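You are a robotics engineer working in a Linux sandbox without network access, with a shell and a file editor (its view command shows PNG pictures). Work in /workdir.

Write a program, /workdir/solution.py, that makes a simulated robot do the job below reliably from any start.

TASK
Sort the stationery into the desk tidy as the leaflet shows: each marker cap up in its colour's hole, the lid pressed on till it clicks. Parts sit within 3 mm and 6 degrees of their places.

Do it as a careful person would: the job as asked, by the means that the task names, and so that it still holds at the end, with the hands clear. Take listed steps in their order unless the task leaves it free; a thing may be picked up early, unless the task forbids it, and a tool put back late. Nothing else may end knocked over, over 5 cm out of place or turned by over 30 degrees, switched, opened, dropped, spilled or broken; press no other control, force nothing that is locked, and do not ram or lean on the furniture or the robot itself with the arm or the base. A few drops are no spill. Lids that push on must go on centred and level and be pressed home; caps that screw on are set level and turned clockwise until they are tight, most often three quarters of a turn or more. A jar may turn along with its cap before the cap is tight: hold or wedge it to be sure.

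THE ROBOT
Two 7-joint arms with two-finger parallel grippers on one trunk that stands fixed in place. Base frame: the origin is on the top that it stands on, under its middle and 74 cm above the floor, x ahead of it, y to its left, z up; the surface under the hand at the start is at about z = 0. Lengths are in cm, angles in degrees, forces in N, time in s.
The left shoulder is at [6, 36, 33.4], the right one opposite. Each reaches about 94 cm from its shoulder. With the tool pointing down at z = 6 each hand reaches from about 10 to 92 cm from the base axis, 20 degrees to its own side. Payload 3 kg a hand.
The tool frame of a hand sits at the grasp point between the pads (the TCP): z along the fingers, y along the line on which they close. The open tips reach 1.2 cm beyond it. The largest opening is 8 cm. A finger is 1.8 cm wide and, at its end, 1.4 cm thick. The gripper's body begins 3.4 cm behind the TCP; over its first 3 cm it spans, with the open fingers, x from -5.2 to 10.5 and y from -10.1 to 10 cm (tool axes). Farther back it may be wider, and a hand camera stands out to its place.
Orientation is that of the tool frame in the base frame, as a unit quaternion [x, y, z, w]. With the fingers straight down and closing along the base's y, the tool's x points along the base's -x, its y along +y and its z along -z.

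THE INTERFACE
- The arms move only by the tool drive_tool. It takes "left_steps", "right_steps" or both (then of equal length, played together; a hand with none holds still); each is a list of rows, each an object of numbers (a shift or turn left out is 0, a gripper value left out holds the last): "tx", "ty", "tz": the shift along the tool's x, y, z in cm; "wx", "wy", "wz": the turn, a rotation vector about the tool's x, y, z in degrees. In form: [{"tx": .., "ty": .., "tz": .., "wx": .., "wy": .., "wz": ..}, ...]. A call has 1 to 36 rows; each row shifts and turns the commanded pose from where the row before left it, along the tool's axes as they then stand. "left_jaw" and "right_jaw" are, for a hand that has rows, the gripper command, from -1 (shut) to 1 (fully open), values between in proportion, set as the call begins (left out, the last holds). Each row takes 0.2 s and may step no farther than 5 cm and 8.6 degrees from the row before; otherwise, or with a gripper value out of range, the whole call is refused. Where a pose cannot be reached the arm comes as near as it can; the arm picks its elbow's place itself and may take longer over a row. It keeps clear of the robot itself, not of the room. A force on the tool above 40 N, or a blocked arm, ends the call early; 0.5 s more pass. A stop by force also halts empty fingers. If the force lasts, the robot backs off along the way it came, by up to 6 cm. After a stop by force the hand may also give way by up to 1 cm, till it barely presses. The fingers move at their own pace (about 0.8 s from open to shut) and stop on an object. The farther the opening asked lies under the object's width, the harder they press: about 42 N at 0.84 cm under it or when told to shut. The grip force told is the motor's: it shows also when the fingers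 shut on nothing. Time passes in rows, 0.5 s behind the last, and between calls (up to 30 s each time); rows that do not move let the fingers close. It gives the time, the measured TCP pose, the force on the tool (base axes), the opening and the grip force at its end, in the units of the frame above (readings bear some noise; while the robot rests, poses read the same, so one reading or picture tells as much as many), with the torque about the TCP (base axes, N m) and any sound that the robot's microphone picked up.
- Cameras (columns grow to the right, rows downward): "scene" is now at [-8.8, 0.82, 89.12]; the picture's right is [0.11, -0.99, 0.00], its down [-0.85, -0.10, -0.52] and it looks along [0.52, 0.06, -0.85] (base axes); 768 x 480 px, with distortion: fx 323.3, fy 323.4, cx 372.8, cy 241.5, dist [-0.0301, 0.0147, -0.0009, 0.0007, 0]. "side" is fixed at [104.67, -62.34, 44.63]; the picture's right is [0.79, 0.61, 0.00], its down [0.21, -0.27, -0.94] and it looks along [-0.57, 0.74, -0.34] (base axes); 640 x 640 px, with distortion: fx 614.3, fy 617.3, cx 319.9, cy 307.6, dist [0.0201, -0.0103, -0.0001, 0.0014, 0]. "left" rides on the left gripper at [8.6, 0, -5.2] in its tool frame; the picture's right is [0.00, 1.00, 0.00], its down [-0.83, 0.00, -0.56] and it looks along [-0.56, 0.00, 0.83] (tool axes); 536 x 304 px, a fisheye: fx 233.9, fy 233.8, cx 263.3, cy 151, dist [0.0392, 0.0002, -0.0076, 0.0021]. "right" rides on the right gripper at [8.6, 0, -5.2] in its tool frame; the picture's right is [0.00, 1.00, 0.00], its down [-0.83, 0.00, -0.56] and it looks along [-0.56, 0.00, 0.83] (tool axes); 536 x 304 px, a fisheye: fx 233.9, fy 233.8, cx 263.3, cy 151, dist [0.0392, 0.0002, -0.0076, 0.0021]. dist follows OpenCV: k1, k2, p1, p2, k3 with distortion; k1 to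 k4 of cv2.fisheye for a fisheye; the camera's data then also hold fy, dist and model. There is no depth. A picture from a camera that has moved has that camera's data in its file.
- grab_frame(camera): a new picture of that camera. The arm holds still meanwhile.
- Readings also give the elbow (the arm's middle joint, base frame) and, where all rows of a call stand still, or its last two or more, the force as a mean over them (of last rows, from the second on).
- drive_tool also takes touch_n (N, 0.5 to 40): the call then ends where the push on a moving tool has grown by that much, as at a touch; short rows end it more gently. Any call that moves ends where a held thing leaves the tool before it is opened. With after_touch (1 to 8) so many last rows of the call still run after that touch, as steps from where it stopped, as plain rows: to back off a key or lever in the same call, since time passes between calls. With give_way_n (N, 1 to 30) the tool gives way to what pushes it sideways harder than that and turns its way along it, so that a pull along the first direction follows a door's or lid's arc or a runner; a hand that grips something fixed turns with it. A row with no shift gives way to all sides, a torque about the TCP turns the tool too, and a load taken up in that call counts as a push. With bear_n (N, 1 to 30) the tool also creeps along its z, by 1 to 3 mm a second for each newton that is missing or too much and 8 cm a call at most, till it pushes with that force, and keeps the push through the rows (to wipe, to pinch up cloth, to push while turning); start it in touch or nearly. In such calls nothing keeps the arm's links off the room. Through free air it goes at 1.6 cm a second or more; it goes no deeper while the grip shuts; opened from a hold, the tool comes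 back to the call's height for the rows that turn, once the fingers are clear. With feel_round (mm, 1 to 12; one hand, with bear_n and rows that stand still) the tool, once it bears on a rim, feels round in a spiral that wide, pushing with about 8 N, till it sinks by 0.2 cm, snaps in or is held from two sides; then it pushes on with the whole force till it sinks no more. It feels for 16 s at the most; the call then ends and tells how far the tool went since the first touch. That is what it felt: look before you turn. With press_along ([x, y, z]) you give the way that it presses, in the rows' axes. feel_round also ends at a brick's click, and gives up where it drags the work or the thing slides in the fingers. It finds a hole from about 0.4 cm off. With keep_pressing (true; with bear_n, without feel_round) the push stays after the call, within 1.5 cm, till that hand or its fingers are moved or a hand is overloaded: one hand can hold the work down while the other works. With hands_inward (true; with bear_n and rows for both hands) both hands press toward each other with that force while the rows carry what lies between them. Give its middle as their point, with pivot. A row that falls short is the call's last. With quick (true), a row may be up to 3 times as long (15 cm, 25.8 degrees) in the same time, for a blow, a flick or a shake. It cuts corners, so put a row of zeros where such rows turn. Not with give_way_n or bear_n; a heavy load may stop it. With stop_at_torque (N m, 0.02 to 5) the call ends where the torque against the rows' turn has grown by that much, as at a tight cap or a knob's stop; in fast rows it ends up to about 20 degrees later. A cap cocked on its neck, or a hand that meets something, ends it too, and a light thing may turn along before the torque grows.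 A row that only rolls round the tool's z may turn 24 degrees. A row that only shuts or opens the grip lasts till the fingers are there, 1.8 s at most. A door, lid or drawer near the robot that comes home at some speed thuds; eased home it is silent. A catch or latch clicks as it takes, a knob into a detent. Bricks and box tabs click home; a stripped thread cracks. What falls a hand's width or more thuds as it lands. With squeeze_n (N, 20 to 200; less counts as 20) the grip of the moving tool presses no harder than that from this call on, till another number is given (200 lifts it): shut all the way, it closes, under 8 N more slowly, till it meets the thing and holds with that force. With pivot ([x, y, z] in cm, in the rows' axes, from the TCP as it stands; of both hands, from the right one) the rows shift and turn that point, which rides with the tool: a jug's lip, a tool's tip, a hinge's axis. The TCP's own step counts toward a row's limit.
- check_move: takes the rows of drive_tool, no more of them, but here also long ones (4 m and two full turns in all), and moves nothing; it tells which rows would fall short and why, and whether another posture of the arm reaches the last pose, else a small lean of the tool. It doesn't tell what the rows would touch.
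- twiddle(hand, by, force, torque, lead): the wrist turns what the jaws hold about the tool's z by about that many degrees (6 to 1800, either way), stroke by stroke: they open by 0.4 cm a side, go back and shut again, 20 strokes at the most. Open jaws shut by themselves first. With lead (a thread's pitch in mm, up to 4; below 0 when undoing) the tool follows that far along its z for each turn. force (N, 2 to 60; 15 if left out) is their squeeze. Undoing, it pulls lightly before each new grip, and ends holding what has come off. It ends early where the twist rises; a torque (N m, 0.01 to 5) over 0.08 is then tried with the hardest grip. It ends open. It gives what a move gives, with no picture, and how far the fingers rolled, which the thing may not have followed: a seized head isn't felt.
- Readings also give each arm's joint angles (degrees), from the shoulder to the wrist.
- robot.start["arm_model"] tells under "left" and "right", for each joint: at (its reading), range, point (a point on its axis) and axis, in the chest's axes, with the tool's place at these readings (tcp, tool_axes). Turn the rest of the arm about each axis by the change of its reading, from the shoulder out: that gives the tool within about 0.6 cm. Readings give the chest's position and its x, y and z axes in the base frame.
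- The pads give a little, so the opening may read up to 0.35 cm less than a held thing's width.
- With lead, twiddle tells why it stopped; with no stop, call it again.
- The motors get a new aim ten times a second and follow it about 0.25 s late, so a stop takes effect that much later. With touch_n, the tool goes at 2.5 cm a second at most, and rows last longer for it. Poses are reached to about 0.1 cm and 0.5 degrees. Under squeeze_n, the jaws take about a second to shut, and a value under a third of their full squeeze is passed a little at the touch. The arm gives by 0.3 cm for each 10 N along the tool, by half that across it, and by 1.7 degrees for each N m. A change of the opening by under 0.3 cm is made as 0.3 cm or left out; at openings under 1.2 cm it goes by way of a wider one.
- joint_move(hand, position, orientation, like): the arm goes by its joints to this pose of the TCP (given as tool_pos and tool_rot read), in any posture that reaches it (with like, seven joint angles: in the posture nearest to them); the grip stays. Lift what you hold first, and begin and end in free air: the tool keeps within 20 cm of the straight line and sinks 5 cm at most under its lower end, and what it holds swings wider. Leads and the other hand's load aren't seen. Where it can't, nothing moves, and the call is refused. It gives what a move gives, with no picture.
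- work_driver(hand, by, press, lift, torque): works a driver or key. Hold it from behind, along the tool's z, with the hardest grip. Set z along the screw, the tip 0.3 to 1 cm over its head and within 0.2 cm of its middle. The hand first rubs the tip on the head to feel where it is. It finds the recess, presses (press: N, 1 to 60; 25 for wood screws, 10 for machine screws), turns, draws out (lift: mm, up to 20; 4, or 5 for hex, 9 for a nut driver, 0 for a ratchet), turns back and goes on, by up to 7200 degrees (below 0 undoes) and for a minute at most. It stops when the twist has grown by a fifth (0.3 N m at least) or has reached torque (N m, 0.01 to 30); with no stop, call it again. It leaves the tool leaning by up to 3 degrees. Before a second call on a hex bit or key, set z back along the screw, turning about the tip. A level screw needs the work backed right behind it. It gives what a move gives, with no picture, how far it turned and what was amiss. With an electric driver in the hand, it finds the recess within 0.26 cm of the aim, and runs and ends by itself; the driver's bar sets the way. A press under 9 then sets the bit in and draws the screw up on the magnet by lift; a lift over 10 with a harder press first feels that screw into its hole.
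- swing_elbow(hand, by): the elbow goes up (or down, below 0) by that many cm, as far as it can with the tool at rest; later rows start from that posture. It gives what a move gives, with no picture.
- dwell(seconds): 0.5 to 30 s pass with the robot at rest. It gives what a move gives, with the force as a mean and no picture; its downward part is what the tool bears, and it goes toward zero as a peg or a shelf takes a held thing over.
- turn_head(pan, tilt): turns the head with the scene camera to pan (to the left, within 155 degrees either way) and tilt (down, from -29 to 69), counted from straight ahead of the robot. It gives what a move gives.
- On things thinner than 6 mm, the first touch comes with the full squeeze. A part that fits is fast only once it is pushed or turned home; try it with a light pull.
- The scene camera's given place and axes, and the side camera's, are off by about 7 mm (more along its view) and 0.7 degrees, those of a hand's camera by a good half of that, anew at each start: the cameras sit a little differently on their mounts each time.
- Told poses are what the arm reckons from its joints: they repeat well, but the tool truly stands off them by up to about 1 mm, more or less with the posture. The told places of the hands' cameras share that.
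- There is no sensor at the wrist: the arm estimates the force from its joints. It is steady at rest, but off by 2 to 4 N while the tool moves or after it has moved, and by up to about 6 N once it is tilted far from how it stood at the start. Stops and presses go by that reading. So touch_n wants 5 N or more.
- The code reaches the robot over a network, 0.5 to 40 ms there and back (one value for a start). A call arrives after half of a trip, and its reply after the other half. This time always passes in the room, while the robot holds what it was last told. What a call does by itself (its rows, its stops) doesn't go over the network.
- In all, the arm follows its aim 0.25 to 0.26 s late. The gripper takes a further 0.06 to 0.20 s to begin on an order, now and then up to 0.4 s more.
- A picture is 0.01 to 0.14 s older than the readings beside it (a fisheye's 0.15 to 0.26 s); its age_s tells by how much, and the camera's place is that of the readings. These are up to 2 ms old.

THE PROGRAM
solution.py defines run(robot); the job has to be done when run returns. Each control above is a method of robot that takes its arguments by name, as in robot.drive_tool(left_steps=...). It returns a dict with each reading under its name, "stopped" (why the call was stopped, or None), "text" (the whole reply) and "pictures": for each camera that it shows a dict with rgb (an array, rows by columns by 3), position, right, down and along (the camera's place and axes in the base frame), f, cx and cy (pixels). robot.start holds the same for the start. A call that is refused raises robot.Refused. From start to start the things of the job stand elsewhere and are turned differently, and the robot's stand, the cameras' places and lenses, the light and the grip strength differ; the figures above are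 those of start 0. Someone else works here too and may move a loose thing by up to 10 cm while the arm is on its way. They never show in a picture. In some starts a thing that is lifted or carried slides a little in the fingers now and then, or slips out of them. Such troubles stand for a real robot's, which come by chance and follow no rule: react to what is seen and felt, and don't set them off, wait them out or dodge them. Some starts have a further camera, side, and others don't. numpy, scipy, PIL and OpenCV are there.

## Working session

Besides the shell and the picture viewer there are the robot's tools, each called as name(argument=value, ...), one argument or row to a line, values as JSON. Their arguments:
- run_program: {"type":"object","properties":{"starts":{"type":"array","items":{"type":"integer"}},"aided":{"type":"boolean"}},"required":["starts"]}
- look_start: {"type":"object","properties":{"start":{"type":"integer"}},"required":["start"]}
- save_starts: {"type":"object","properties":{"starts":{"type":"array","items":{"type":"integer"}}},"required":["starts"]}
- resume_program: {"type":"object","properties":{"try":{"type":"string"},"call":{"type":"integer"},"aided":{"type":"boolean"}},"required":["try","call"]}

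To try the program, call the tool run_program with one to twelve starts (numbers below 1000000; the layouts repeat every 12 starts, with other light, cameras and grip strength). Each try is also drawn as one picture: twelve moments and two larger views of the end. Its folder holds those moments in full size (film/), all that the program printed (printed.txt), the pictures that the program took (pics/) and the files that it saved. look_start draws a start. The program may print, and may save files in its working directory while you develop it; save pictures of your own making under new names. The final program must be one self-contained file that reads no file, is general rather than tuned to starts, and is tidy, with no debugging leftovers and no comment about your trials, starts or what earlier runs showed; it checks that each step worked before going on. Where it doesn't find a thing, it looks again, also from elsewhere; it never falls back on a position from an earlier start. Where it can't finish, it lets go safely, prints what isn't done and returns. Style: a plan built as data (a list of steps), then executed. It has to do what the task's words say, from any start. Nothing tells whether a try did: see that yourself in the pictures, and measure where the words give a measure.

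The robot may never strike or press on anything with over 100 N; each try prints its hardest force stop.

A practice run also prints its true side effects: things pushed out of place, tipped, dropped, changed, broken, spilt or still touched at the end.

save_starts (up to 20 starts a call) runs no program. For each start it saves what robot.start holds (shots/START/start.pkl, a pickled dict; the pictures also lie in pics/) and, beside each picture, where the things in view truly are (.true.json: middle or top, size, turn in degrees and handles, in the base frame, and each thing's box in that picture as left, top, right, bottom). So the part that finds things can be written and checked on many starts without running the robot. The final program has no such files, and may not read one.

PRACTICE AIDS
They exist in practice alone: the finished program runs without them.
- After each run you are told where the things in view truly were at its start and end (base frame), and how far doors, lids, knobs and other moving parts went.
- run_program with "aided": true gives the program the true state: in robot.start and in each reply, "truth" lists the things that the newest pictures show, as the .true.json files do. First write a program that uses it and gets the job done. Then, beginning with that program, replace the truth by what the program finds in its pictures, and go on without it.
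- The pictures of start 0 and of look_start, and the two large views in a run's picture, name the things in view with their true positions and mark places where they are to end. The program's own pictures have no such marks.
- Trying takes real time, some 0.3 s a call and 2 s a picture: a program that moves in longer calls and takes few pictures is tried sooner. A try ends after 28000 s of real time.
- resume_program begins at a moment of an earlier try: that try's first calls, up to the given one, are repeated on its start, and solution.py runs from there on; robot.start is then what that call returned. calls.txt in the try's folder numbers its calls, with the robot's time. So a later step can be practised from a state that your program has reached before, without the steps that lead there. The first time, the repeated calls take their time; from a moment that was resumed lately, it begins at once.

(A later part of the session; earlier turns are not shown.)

View /workdir/runs/024_start188/film.png

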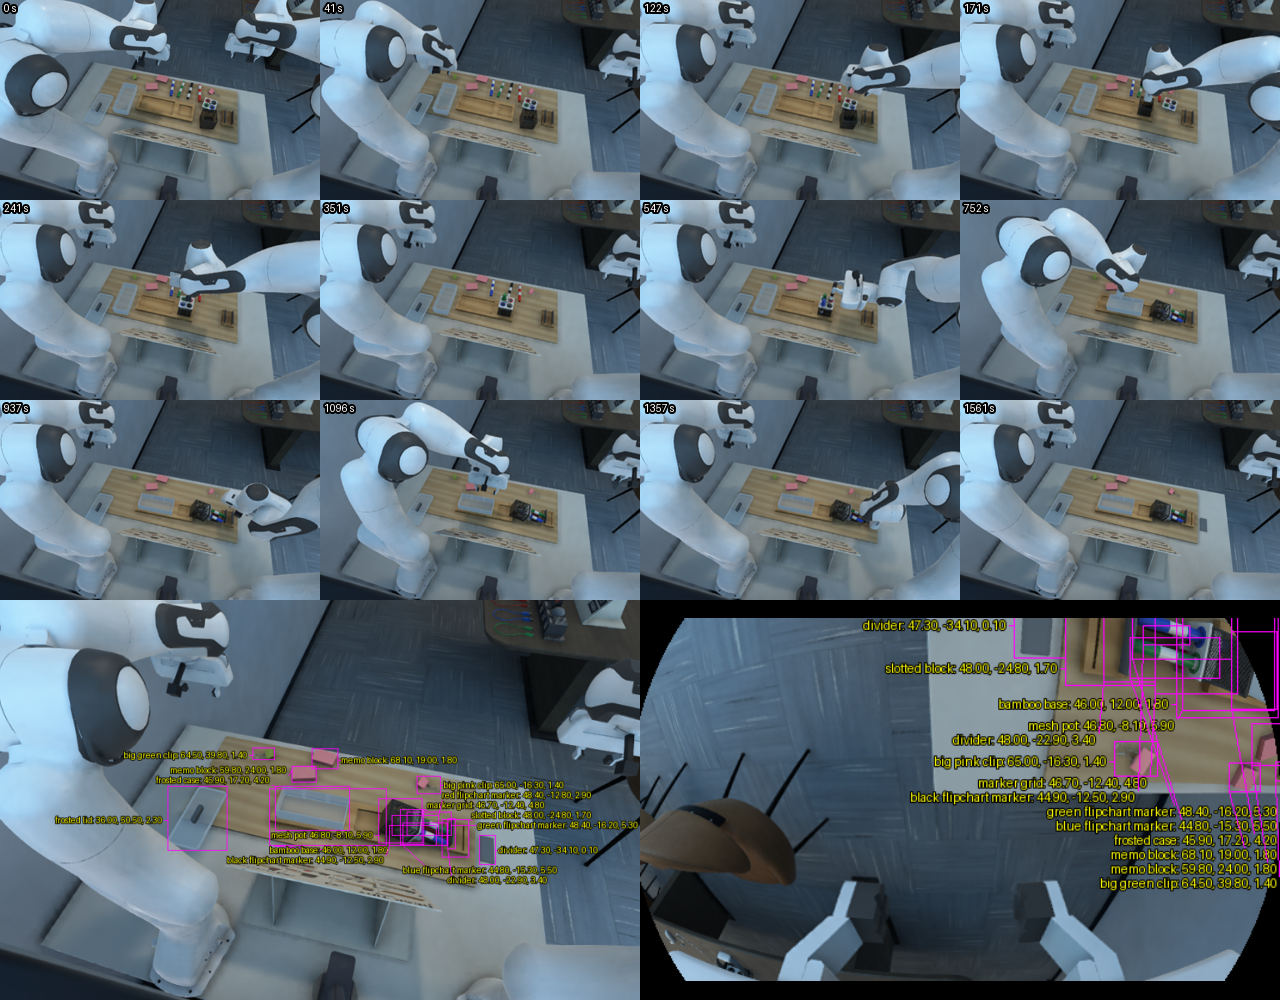

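```bash
cd /workdir && echo 186; awk '$1>=64 && $1<=262' runs/024_start186/log.txt | grep -v -e travel -e found| cut -c1-235 | sed 's/  */ /g'; echo 187;  awk '$1>=530 && $1<=870' runs/024_start187/log.txt | grep -v -e travel -e "jaws 8" | cut -c1-235 | sed 's/  */ /g'
```

```text
186
 67 127.5 jaws 2.6 2.57 [ 46.04 -12.71 15.88]
 68 127.5 search pot True [ 42.47 -13.15 0.88] y8.0 l0.1 [(1.42, 0.78), (1.37, 0.78), (0.89, 0.46), (0.92, 0.5)] TRUE d[-0.03 0.05 -0.02] dy0.0 tilt0
 68 127.5 approach [ 42.47 -13.15 0.88] y8.0 l0.1 [0. 0. 0. 0. 0. 0.] TRUE d[-0.03 0.05 -0.02] dy0.0 tilt0
 73 136.6 jaws 0 0.3 [ 46.01 -12.65 8.94]
 79 143.3 line_up grip [ 0.05 0.01 -0.03 -0.04 -0.05 -0.05] [ 0.8 0.94 107. ] TRUE d[-0.06 0.01 0.08] dy-0.1 tilt0 | parent [ 0.78 0.93 111. ] TRUE d[-0.01 -0.07 -0.06] dy-0.1 tilt0 drift [ 0.01 0.17 0.03 0.12 -0. 
 83 147.4 line_up grip [0.17 0.01 0.15 0.31 0.19 0.03] [ 0.53 0.77 113. ] TRUE d[ 0.08 -0.06 1.55] dy-0.2 tilt0 | parent [ 0.83 0.93 99. ] TRUE d[-0.01 -0.07 -0.06] dy-0.1 tilt0 drift [-0.01 0.14 0. 0.1 -0.01 0.06]
 90 155.8 stop touch [] [50.61, 0.68, 11.76] [-0.7, -0.7, 1.3] 0.23 
 90 155.8 lower False entry 5 height 0.00 [0.43 0.39 1.79]
 95 159.9 line_up grip [ 0.21 -0.01 0.68 1.3 1.2 0.68] [ 0.66 0.83 111. ] TRUE d[ 0.08 -0.04 1.05] dy-1.0 tilt1 | parent [ 0.72 0.93 104. ] TRUE d[-0.01 -0.07 -0.06] dy-0.1 tilt0 drift [ 0. 0.14 0.01 0.14 -0.02 
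 101 166.2 line_up grip [ 0.16 -0.03 1.3 2.3 0.65 0.14] [ 0.68 0.88 113. ] TRUE d[ 0.11 -0.1 0.35] dy-0.5 tilt2 | parent [ 0.83 0.92 97. ] TRUE d[-0.01 -0.07 -0.06] dy-0.1 tilt0 drift [-0. 0.15 0.04 0.22 -0.01 -0.
 110 180.3 stop touch [] [50.33, 0.06, 11.56] [-1.8, 0.0, 0.1] 0.23 
 110 180.3 lower False entry 5 height 0.00 [ 0.15 -0.04 0.42]
 115 184.6 line_up grip [0.12 0.01 1.49 0.18 0.9 0.31] [ 0.66 0.92 113. ] TRUE d[-0.06 0.02 0.26] dy-0.3 tilt2 | parent [ 0.8 0.93 112. ] TRUE d[-0.01 -0.07 -0.06] dy-0.1 tilt0 drift [ 0.03 0.13 0.02 0.11 -0.02 -0.02]
 121 191.0 line_up grip [ 0.2 -0.04 1.24 2.1 1.54 0.36] [ 0.73 0.93 102. ] TRUE d[ 0.16 -0.12 0.37] dy-0.2 tilt1 | parent [ 0.81 0.92 97. ] TRUE d[-0.01 -0.07 -0.06] dy-0.1 tilt0 drift [-0. 0.15 0.03 0.17 -0.01 0.
 127 201.9 stop touch [] [50.04, 0.3, 11.68] [1.6, -0.3, 2.1] 0.23 
 127 201.9 lower False entry 5 height 0.00 [0.02 0.03 0.6 ]
 132 206.5 line_up grip [ 0.12 -0.01 1.44 2.1 3.32 -0.05] [ 0.63 0.94 117. ] TRUE d[ 0.05 -0.01 0.22] dy0.2 tilt1 | parent [ 0.73 0.93 106. ] TRUE d[-0.01 -0.07 -0.06] dy-0.1 tilt0 drift [ 0. 0.12 0.03 0.1 -0.02 
 136 210.6 line_up grip [ 0.7 -0.01 0.06 2.78 4.47 -0.26] [ 0.55 0.82 108. ] TRUE d[ 0.13 -0.68 1.54] dy0.0 tilt0 | parent [ 0.91 0.9 94. ] TRUE d[-0.01 -0.07 -0.06] dy-0.1 tilt0 drift [-0.03 0.17 0.03 0.16 -0.03 0.0
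 141 216.7 PRINT pot: the arm doesn't get to its pose
 165 260.8 line_up grip [ 0.17 0.02 0.1 1.98 0.21 -0.07] [ 0.64 0.92 116. ] TRUE d[ 0.16 -0.02 0.29] dy0.1 tilt5 | parent [ 0.9 0.93 135. ] TRUE d[-0.01 -0.07 -0.06] dy-0.1 tilt0 drift [-0.03 0.16 0.04 0.14 -0. 
 171 267.2 line_up grip [ 0.22 0. 0.06 2.56 0.26 -0.06] [ 0.71 0.89 116. ] TRUE d[ 0.18 -0.07 0.24] dy-0.1 tilt1 | parent [ 0.86 0.93 103. ] TRUE d[-0.01 -0.07 -0.06] dy-0.1 tilt0 drift [-0.02 0.2 0.02 0.16 0. 
 180 281.4 stop touch [] [50.44, 0.46, 10.58] [-2.1, -1.1, 3.1] 0.26 
 180 281.4 lower False entry 5 height 0.00 [0.3 0.08 0.7 ]
 185 286.0 line_up grip [ 0.11 0.03 0.42 -0.3 2.32 0.18] [ 0.78 0.94 110. ] TRUE d[-0.04 0.1 0.1 ] dy-0.0 tilt3 | parent [ 0.78 0.93 128. ] TRUE d[-0.01 -0.07 -0.06] dy-0.1 tilt0 drift [-0.01 0.11 0.04 0.08 0.02 
 191 292.3 line_up grip [0.16 0.01 0.37 0.21 2.48 0.39] [ 0.81 0.94 110. ] TRUE d[0.03 0.04 0.07] dy-0.3 tilt1 | parent [ 0.88 0.92 95. ] TRUE d[-0.01 -0.07 -0.06] dy-0.1 tilt0 drift [-0.04 0.2 0.05 0.19 0.02 0. ]
 200 306.6 stop touch [] [50.24, 0.19, 10.37] [-1.6, -0.1, 1.9] 0.26 
 200 306.6 lower True entry 5 height 0.00 [0.1 0.02 0.15]
 201 308.5 jaws 1.6 1.58 [50.24 0.19 10.37]
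 207 318.9 jaws 8 7.95 [45.63 -0.14 19.7 ]
 216 328.8 seated pot True 3 [0.04 0.3 ] [ 0. 0.02 0. -0.01 0.01 0.15] [ 0.74 0.92 432. ] TRUE d[-0.06 0.07 -0.07] dy-0.7 tilt0
 216 328.8 ===== grid
 216 328.8 choose grid right 3 [0. 0. 3.95] 0.93 tilt 0 [ 18. 28. 6. 129. -7. 23. -51.]
 220 338.9 jaws 3 3.0 [ 54.47 -13.74 11.96]
 221 338.9 search grid True [ 54.48 -13.65 0.92] y169.8 l0.0 [(1.52, 0.89), (1.47, 0.88), (0.54, 0.1), (0.53, 0.1)] TRUE d[-0.02 0.05 -0. ] dy-0.2 tilt0
 221 338.9 approach [ 54.48 -13.65 0.92] y169.8 l0.0 [0. 0. 0. 0. 0. 0.] TRUE d[-0.02 0.05 -0. ] dy-0.2 tilt0
 225 347.1 jaws 0 0.0 [ 54.42 -13.64 4.86]
 226 349.1 jaws 3 3.0 [ 54.41 -13.64 4.86]
 228 351.9 PRINT grid: the fingers didn't get hold of the grid
 234 363.6 jaws 8 7.99 [ 55.5 -13.67 17.39]
 243 375.1 hunt grid [(array([ 44.5, -13.2, 3.1]), 1)] [(1.47, 0.89)]
 243 375.1 hunt red marker [(array([62.8, -6.9, 1.7]), 90), (array([65.7, -6.5, 1.5]), 94)] [(1.52, 0.93)]
 243 375.1 hunt black marker [(array([62.7, -0.6, 1.8]), 90), (array([59.6, -0.5, 1.9]), 91), (array([64.9, -0.6, 1.6]), 87)] [(1.48, 0.93)]
 243 375.1 hunt first divider [(array([ 48. , -26.6, 3.3]), 1), (array([ 48.2, -23.1, 3.4]), 19), (array([ 42.2, -14.9, 0.2]), 91)] [(1.47, 0.93)]
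 243 375.1 hunt second divider [(array([ 48. , -22.6, 3.3]), 1), (array([ 40.1, -11.9, 1.7]), 22), (array([32.5, -8.3, 3. ]), 45)] [(1.47, 0.96)]
 243 375.1 choose grid right 3 [0. 0. 3.95] 0.93 tilt 1 [ 24. 19. 5. 146. -11. 14. -35.]
 247 413.0 jaws 3 2.97 [ 44.26 -13.06 11.9 ]
 248 413.0 search grid True [ 44.56 -13.28 0.95] y164.5 l1.3 [(1.5, 0.88), (1.45, 0.88), (0.52, 0.09), (0.52, 0.1)] TRUE d[0.02 0.04 0.02] dy-0.5 tilt0
 248 413.0 approach [ 44.56 -13.28 0.95] y164.5 l1.3 [0. 0. 0. 0. 0. 0.] TRUE d[0.02 0.04 0.02] dy-0.5 tilt0
 256 425.6 jaws 0 0.96 [ 44.44 -13.22 4.86]
 260 430.9 stop stopped in row 4 (right hand): the held thing left the tool; the commanded pose is now the measured one ['heard: thud'] [45.35, -10.0, 19.95] [-1.5, -1.8, -0.1] 0.0 [3.0, -1.5, 30.7, 142.2, 0.0, 38.5, -22.9]
 260 430.9 PRINT grid: stopped in row 4 (right hand): the held thing left the tool; the commanded pose is now the measured one
 262 433.9 jaws 2.5 2.51 [ 45.34 -10. 19.93]
187
 530 924.5 line_up grip [ 0.81 -0.02 -0.5 -0.87 -2.52 -0.23] [ 0.61 0.77 28. ] TRUE d[ 0.62 -0.2 1.22] dy0.5 tilt2 | parent [ 0.85 0.89 56. ] TRUE d[-0.1 0.15 -0.07] dy0.7 tilt0 drift [ 0.08 -0.04 -0. -0.52 -0.15 -0.19]
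 536 931.6 stop touch [] [42.31, 6.82, 10.25] [0.7, 0.1, 0.5] 0.14 
 536 931.6 lower False entry 1 height 0.00 [-0.09 0.02 5.04]
 541 935.7 line_up grip [ 0.83 -0.01 -0.17 -0.24 -1.92 -0.56] [ 0.91 0.81 29. ] TRUE d[ 0.84 -0.22 0.95] dy0.1 tilt8 | parent [ 0.99 0.81 89. ] TRUE d[ 0. 0.05 -0.07] dy0.7 tilt0 drift [-0.03 -0.12 0.07 -0.29 0.03 -0.23]
 547 942.1 line_up grip [ 0.84 -0.01 -0.25 -0.3 -0.44 -0.49] [ 0.9 0.81 27. ] TRUE d[ 0.97 -0.26 0.94] dy0.6 tilt9 | parent [ 0.88 0.9 71. ] TRUE d[ 0. 0.05 -0.07] dy0.7 tilt0 drift [-0.01 -0.13 0.1 -0.14 0.02 -0.22]
 556 954.6 stop touch [] [42.44, 6.74, 9.71] [1.0, 0.1, 0.2] 0.14 
 556 954.6 lower False entry 5 height 0.00 [0.12 0.02 4.14]
 561 959.1 line_up grip [ 0.55 -0.03 -0.47 -1.09 -11.29 -0.28] [ 0.95 0.81 26. ] TRUE d[ 0.52 -0.18 1.11] dy0.8 tilt16 | parent [ 0.98 0.77 89. ] TRUE d[ 0. 0.05 -0.07] dy0.7 tilt0 drift [-0.04 -0.1 0.05 -0.27 0. -
 566 964.4 line_up grip [ 0.68 -0.01 -0.79 -1.11 -9.46 -0.29] [ 0.95 0.75 28. ] TRUE d[ 0.44 -0.17 1.55] dy0.4 tilt5 | parent [ 0.98 0.81 82. ] TRUE d[ 0. 0.05 -0.07] dy0.7 tilt0 drift [-0.01 -0.14 0.08 -0.15 -0.04 -0.36]
 573 973.8 stop touch [] [42.85, 6.53, 9.34] [2.5, -0.5, 0.0] 0.17 
 573 973.8 lower False entry 5 height 0.00 [ 0.4 -0.04 4.42]
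 578 977.9 line_up grip [ 0.01 -0.01 0.04 -0.95 -0.03 -0.66] [ 0.81 0.67 30. ] TRUE d[ 0.71 -0.29 0.53] dy0.9 tilt25 | parent [ 0.98 0.85 89. ] TRUE d[ 0.1 0.05 -0.07] dy0.7 tilt0 drift [-0.03 -0.17 0.05 -0.32 -0.08 -0.28]
 582 982.0 line_up grip [ 0.43 0. -0.35 -1.01 -9.96 -0.87] [ 0.85 0.76 30. ] TRUE d[ 1.01 -0.36 0.78] dy0.7 tilt34 | parent [ 0.81 0.91 55. ] TRUE d[ 0.1 0.05 -0.07] dy0.7 tilt0 drift [ 0.07 -0.18 0.09 -0.2 -0.16 -0.28]
 591 994.8 stop touch [] [42.96, 6.62, 9.07] [0.5, 0.2, 0.8] 0.17 
 591 994.8 lower False entry 5 height 0.00 [ 0.08 -0.08 3.67]
 596 999.1 line_up grip [ 0.02 -0. 0.07 -0.8 -0.01 -0.7 ] [ 0.79 0.68 30. ] TRUE d[ 0.81 -0.23 0.5 ] dy0.4 tilt25 | parent [ 0.84 0.81 89. ] TRUE d[ 0.1 0.05 -0.07] dy0.7 tilt0 drift [-0.02 0.04 -0.08 -0.11 -0.25 -0.33]
 602 1005.3 line_up grip [ 0.37 -0.01 -0.39 -0.88 -9.95 -0.86] [ 0.88 0.76 28. ] TRUE d[ 0.94 -0.31 0.91] dy0.7 tilt34 | parent [ 0.93 0.89 55. ] TRUE d[ 0.1 0.05 -0.07] dy0.7 tilt0 drift [ 0.1 -0. -0.04 -0.16 -0.32 -0.29]
 611 1018.0 stop touch [] [42.7, 6.75, 9.09] [2.5, -1.0, 1.8] 0.17 
 611 1018.0 lower False entry 5 height 0.00 [-0.11 -0.01 3.86]
 616 1022.2 line_up grip [ 0.75 -0.01 -0.26 -0.32 -11.42 -0.76] [ 0.91 0.74 23. ] TRUE d[ 1.1 -0.36 0.99] dy0.8 tilt25 | parent [ 0.98 0.82 89. ] TRUE d[ 0. 0.05 -0.07] dy0.7 tilt0 drift [-0.03 -0.1 0.04 -0.26 -0.15 -
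 622 1028.5 line_up grip [ 0.05 -0.02 0.53 -0.49 11.47 -0.21] [ 0.99 0.72 12. ] TRUE d[ 1.16 -0.33 0.24] dy-0.2 tilt23 | parent [ 0.98 0.81 82. ] TRUE d[ 0. 0.05 -0.07] dy0.7 tilt0 drift [-0.03 -0.12 0.09 -0.18 -0.13 -0.37]
 628 1036.1 stop stopped in row 3 (right hand): the held thing left the tool; the commanded pose is now the measured one [] [42.96, 6.22, 11.34] [0.8, 0.1, 1.0] 0.0 [6.2, 31.7, 40.4, 118.9, -9.0, 44.6, -116.9]
 628 1036.1 PRINT second divider: stopped in row 3 (right hand): the held thing left the tool; the commanded pose is now the measured one
 630 1039.1 jaws 1.3 1.29 [42.96 6.22 11.33]
 645 1065.4 hunt second divider [(array([46.2, 19.4, 2.6]), 30), (array([24.6, 18.1, 2.4]), 4), (array([44.9, 14.5, 4.5]), 23)] [(1.47, 0.93)]
 680 1131.4 confirm second divider True [46.06 21.44 0.59] y76.8 l24.2 TRUE d[ 1.45 6.65 -1.93] dy-0.2 tilt0
 680 1131.4 hunt second divider [(array([46.1, 19.4, 2.6]), 29), (array([45.1, 14.5, 4.5]), 23), (array([45.4, 17.1, 3. ]), 51)] [(1.47, 0.93)]
 692 1158.4 PRINT second divider: there is no way to take the second divider to its place
 706 1183.1 hunt second divider [(array([31.8, 4.8, 6.9]), 52), (array([30.6, 22.8, 2.9]), 57), (array([30.4, 16.7, 3. ]), 56)] [(1.41, 0.88)]
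 721 1217.1 choose second divider left 64 [-0. 0.23 3.85] 0.2 tilt 38 [ 23. 17. 15. 140. 36. 51. -90.]
 728 1248.3 jaws 1.9 1.9 [36.98 7.31 13.68]
 729 1248.3 search second divider False None [(0.91, 0.37), (0.86, 0.37), (0.76, 0.29), (0.76, 0.3)] 
 744 1277.3 joint_move right [ 45.31 3.99 17.66 140.7 -38.25 39.2 -66.25]
 746 1279.2 hunt second divider [(array([45.2, 17.5, 2.8]), 94), (array([43.5, 7.9, 4.4]), 89), (array([45.5, 14.6, 4.5]), 28)] [(1.53, 0.97)]
 777 1342.3 confirm second divider True [42.77 6.13 4.32] y-23.9 l89.5 TRUE d[ 0.03 -0.07 -0.06] dy-3.9 tilt91
 789 1362.0 choose second divider left 261 [ 1.05 -3.3 1.95] 3.9 tilt 25 [ 26. 23. 9. 129. 2. 53. 12.]
 796 1382.9 jaws 5 4.96 [43.97 7.76 13.02]
 797 1382.9 search second divider True [42.77 6.14 4.32] y-24.0 l89.6 [(1.43, 0.79), (1.38, 0.79), (1.0, 0.46), (1.02, 0.49)] TRUE d[ 0.03 -0.07 -0.06] dy-4.0 tilt91
 797 1382.9 approach [42.77 6.14 4.32] y-24.0 l89.6 [0. 0. 0. 0. 0. 0.] TRUE d[ 0.03 -0.07 -0.06] dy-4.0 tilt91
 805 1395.6 jaws 0 3.81 [41.26 8.88 6.77]
 807 1398.2 hand over
 822 1432.4 jaws 0 0.24 [55. -2.88 35.93]
 823 1434.3 jaws 5 5.0 [56.61 2.67 32.19]
 826 1438.6 handed over right [-0. 3.22 3.72] [ 0. -0.71 -0.71] [55. -2.88 35.93]
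 833 1458.9 PRINT second divider: the tidy isn't where it was
 851 1490.6 search base True [46.92 19.6 0.9 ] y-103.0 l0.0 [(0.72, 0.34), (1.04, 0.71), (0.45, 0.16), (0.4, 0.11)] TRUE d[-0.08 0.2 -0. ] dy0.0 tilt0
 858 1511.5 line_up grip [-0.05 0.02 0.02 -0.35 0.01 -0.01] [1. 0.91 6. ] TRUE d[ 0.11 -0.09 -0.14] dy0.0 tilt1 | parent [ 0.72 0.97 64. ] TRUE d[-0.11 0.09 0. ] dy-0.1 tilt0 drift [ 0.12 -0.16 -0. -0.11 -0.16 0.39]
 864 1517.7 line_up grip [-0.1 0.03 -0.18 -1.07 0. -0.1 ] [1. 0.92 5. ] TRUE d[ 0.23 -0.23 0.02] dy0.9 tilt0 | parent [ 0.84 0.98 64. ] TRUE d[-0.11 0.09 0. ] dy-0.1 tilt0 drift [ 0.18 -0.24 0.05 0. -0.12 0.38]
 866 1522.9 lower True entry 1 height 1.10 [-0.04 0.04 1.08]
 867 1524.8 jaws 1.3 1.33 [48.18 9.94 6.93]
```

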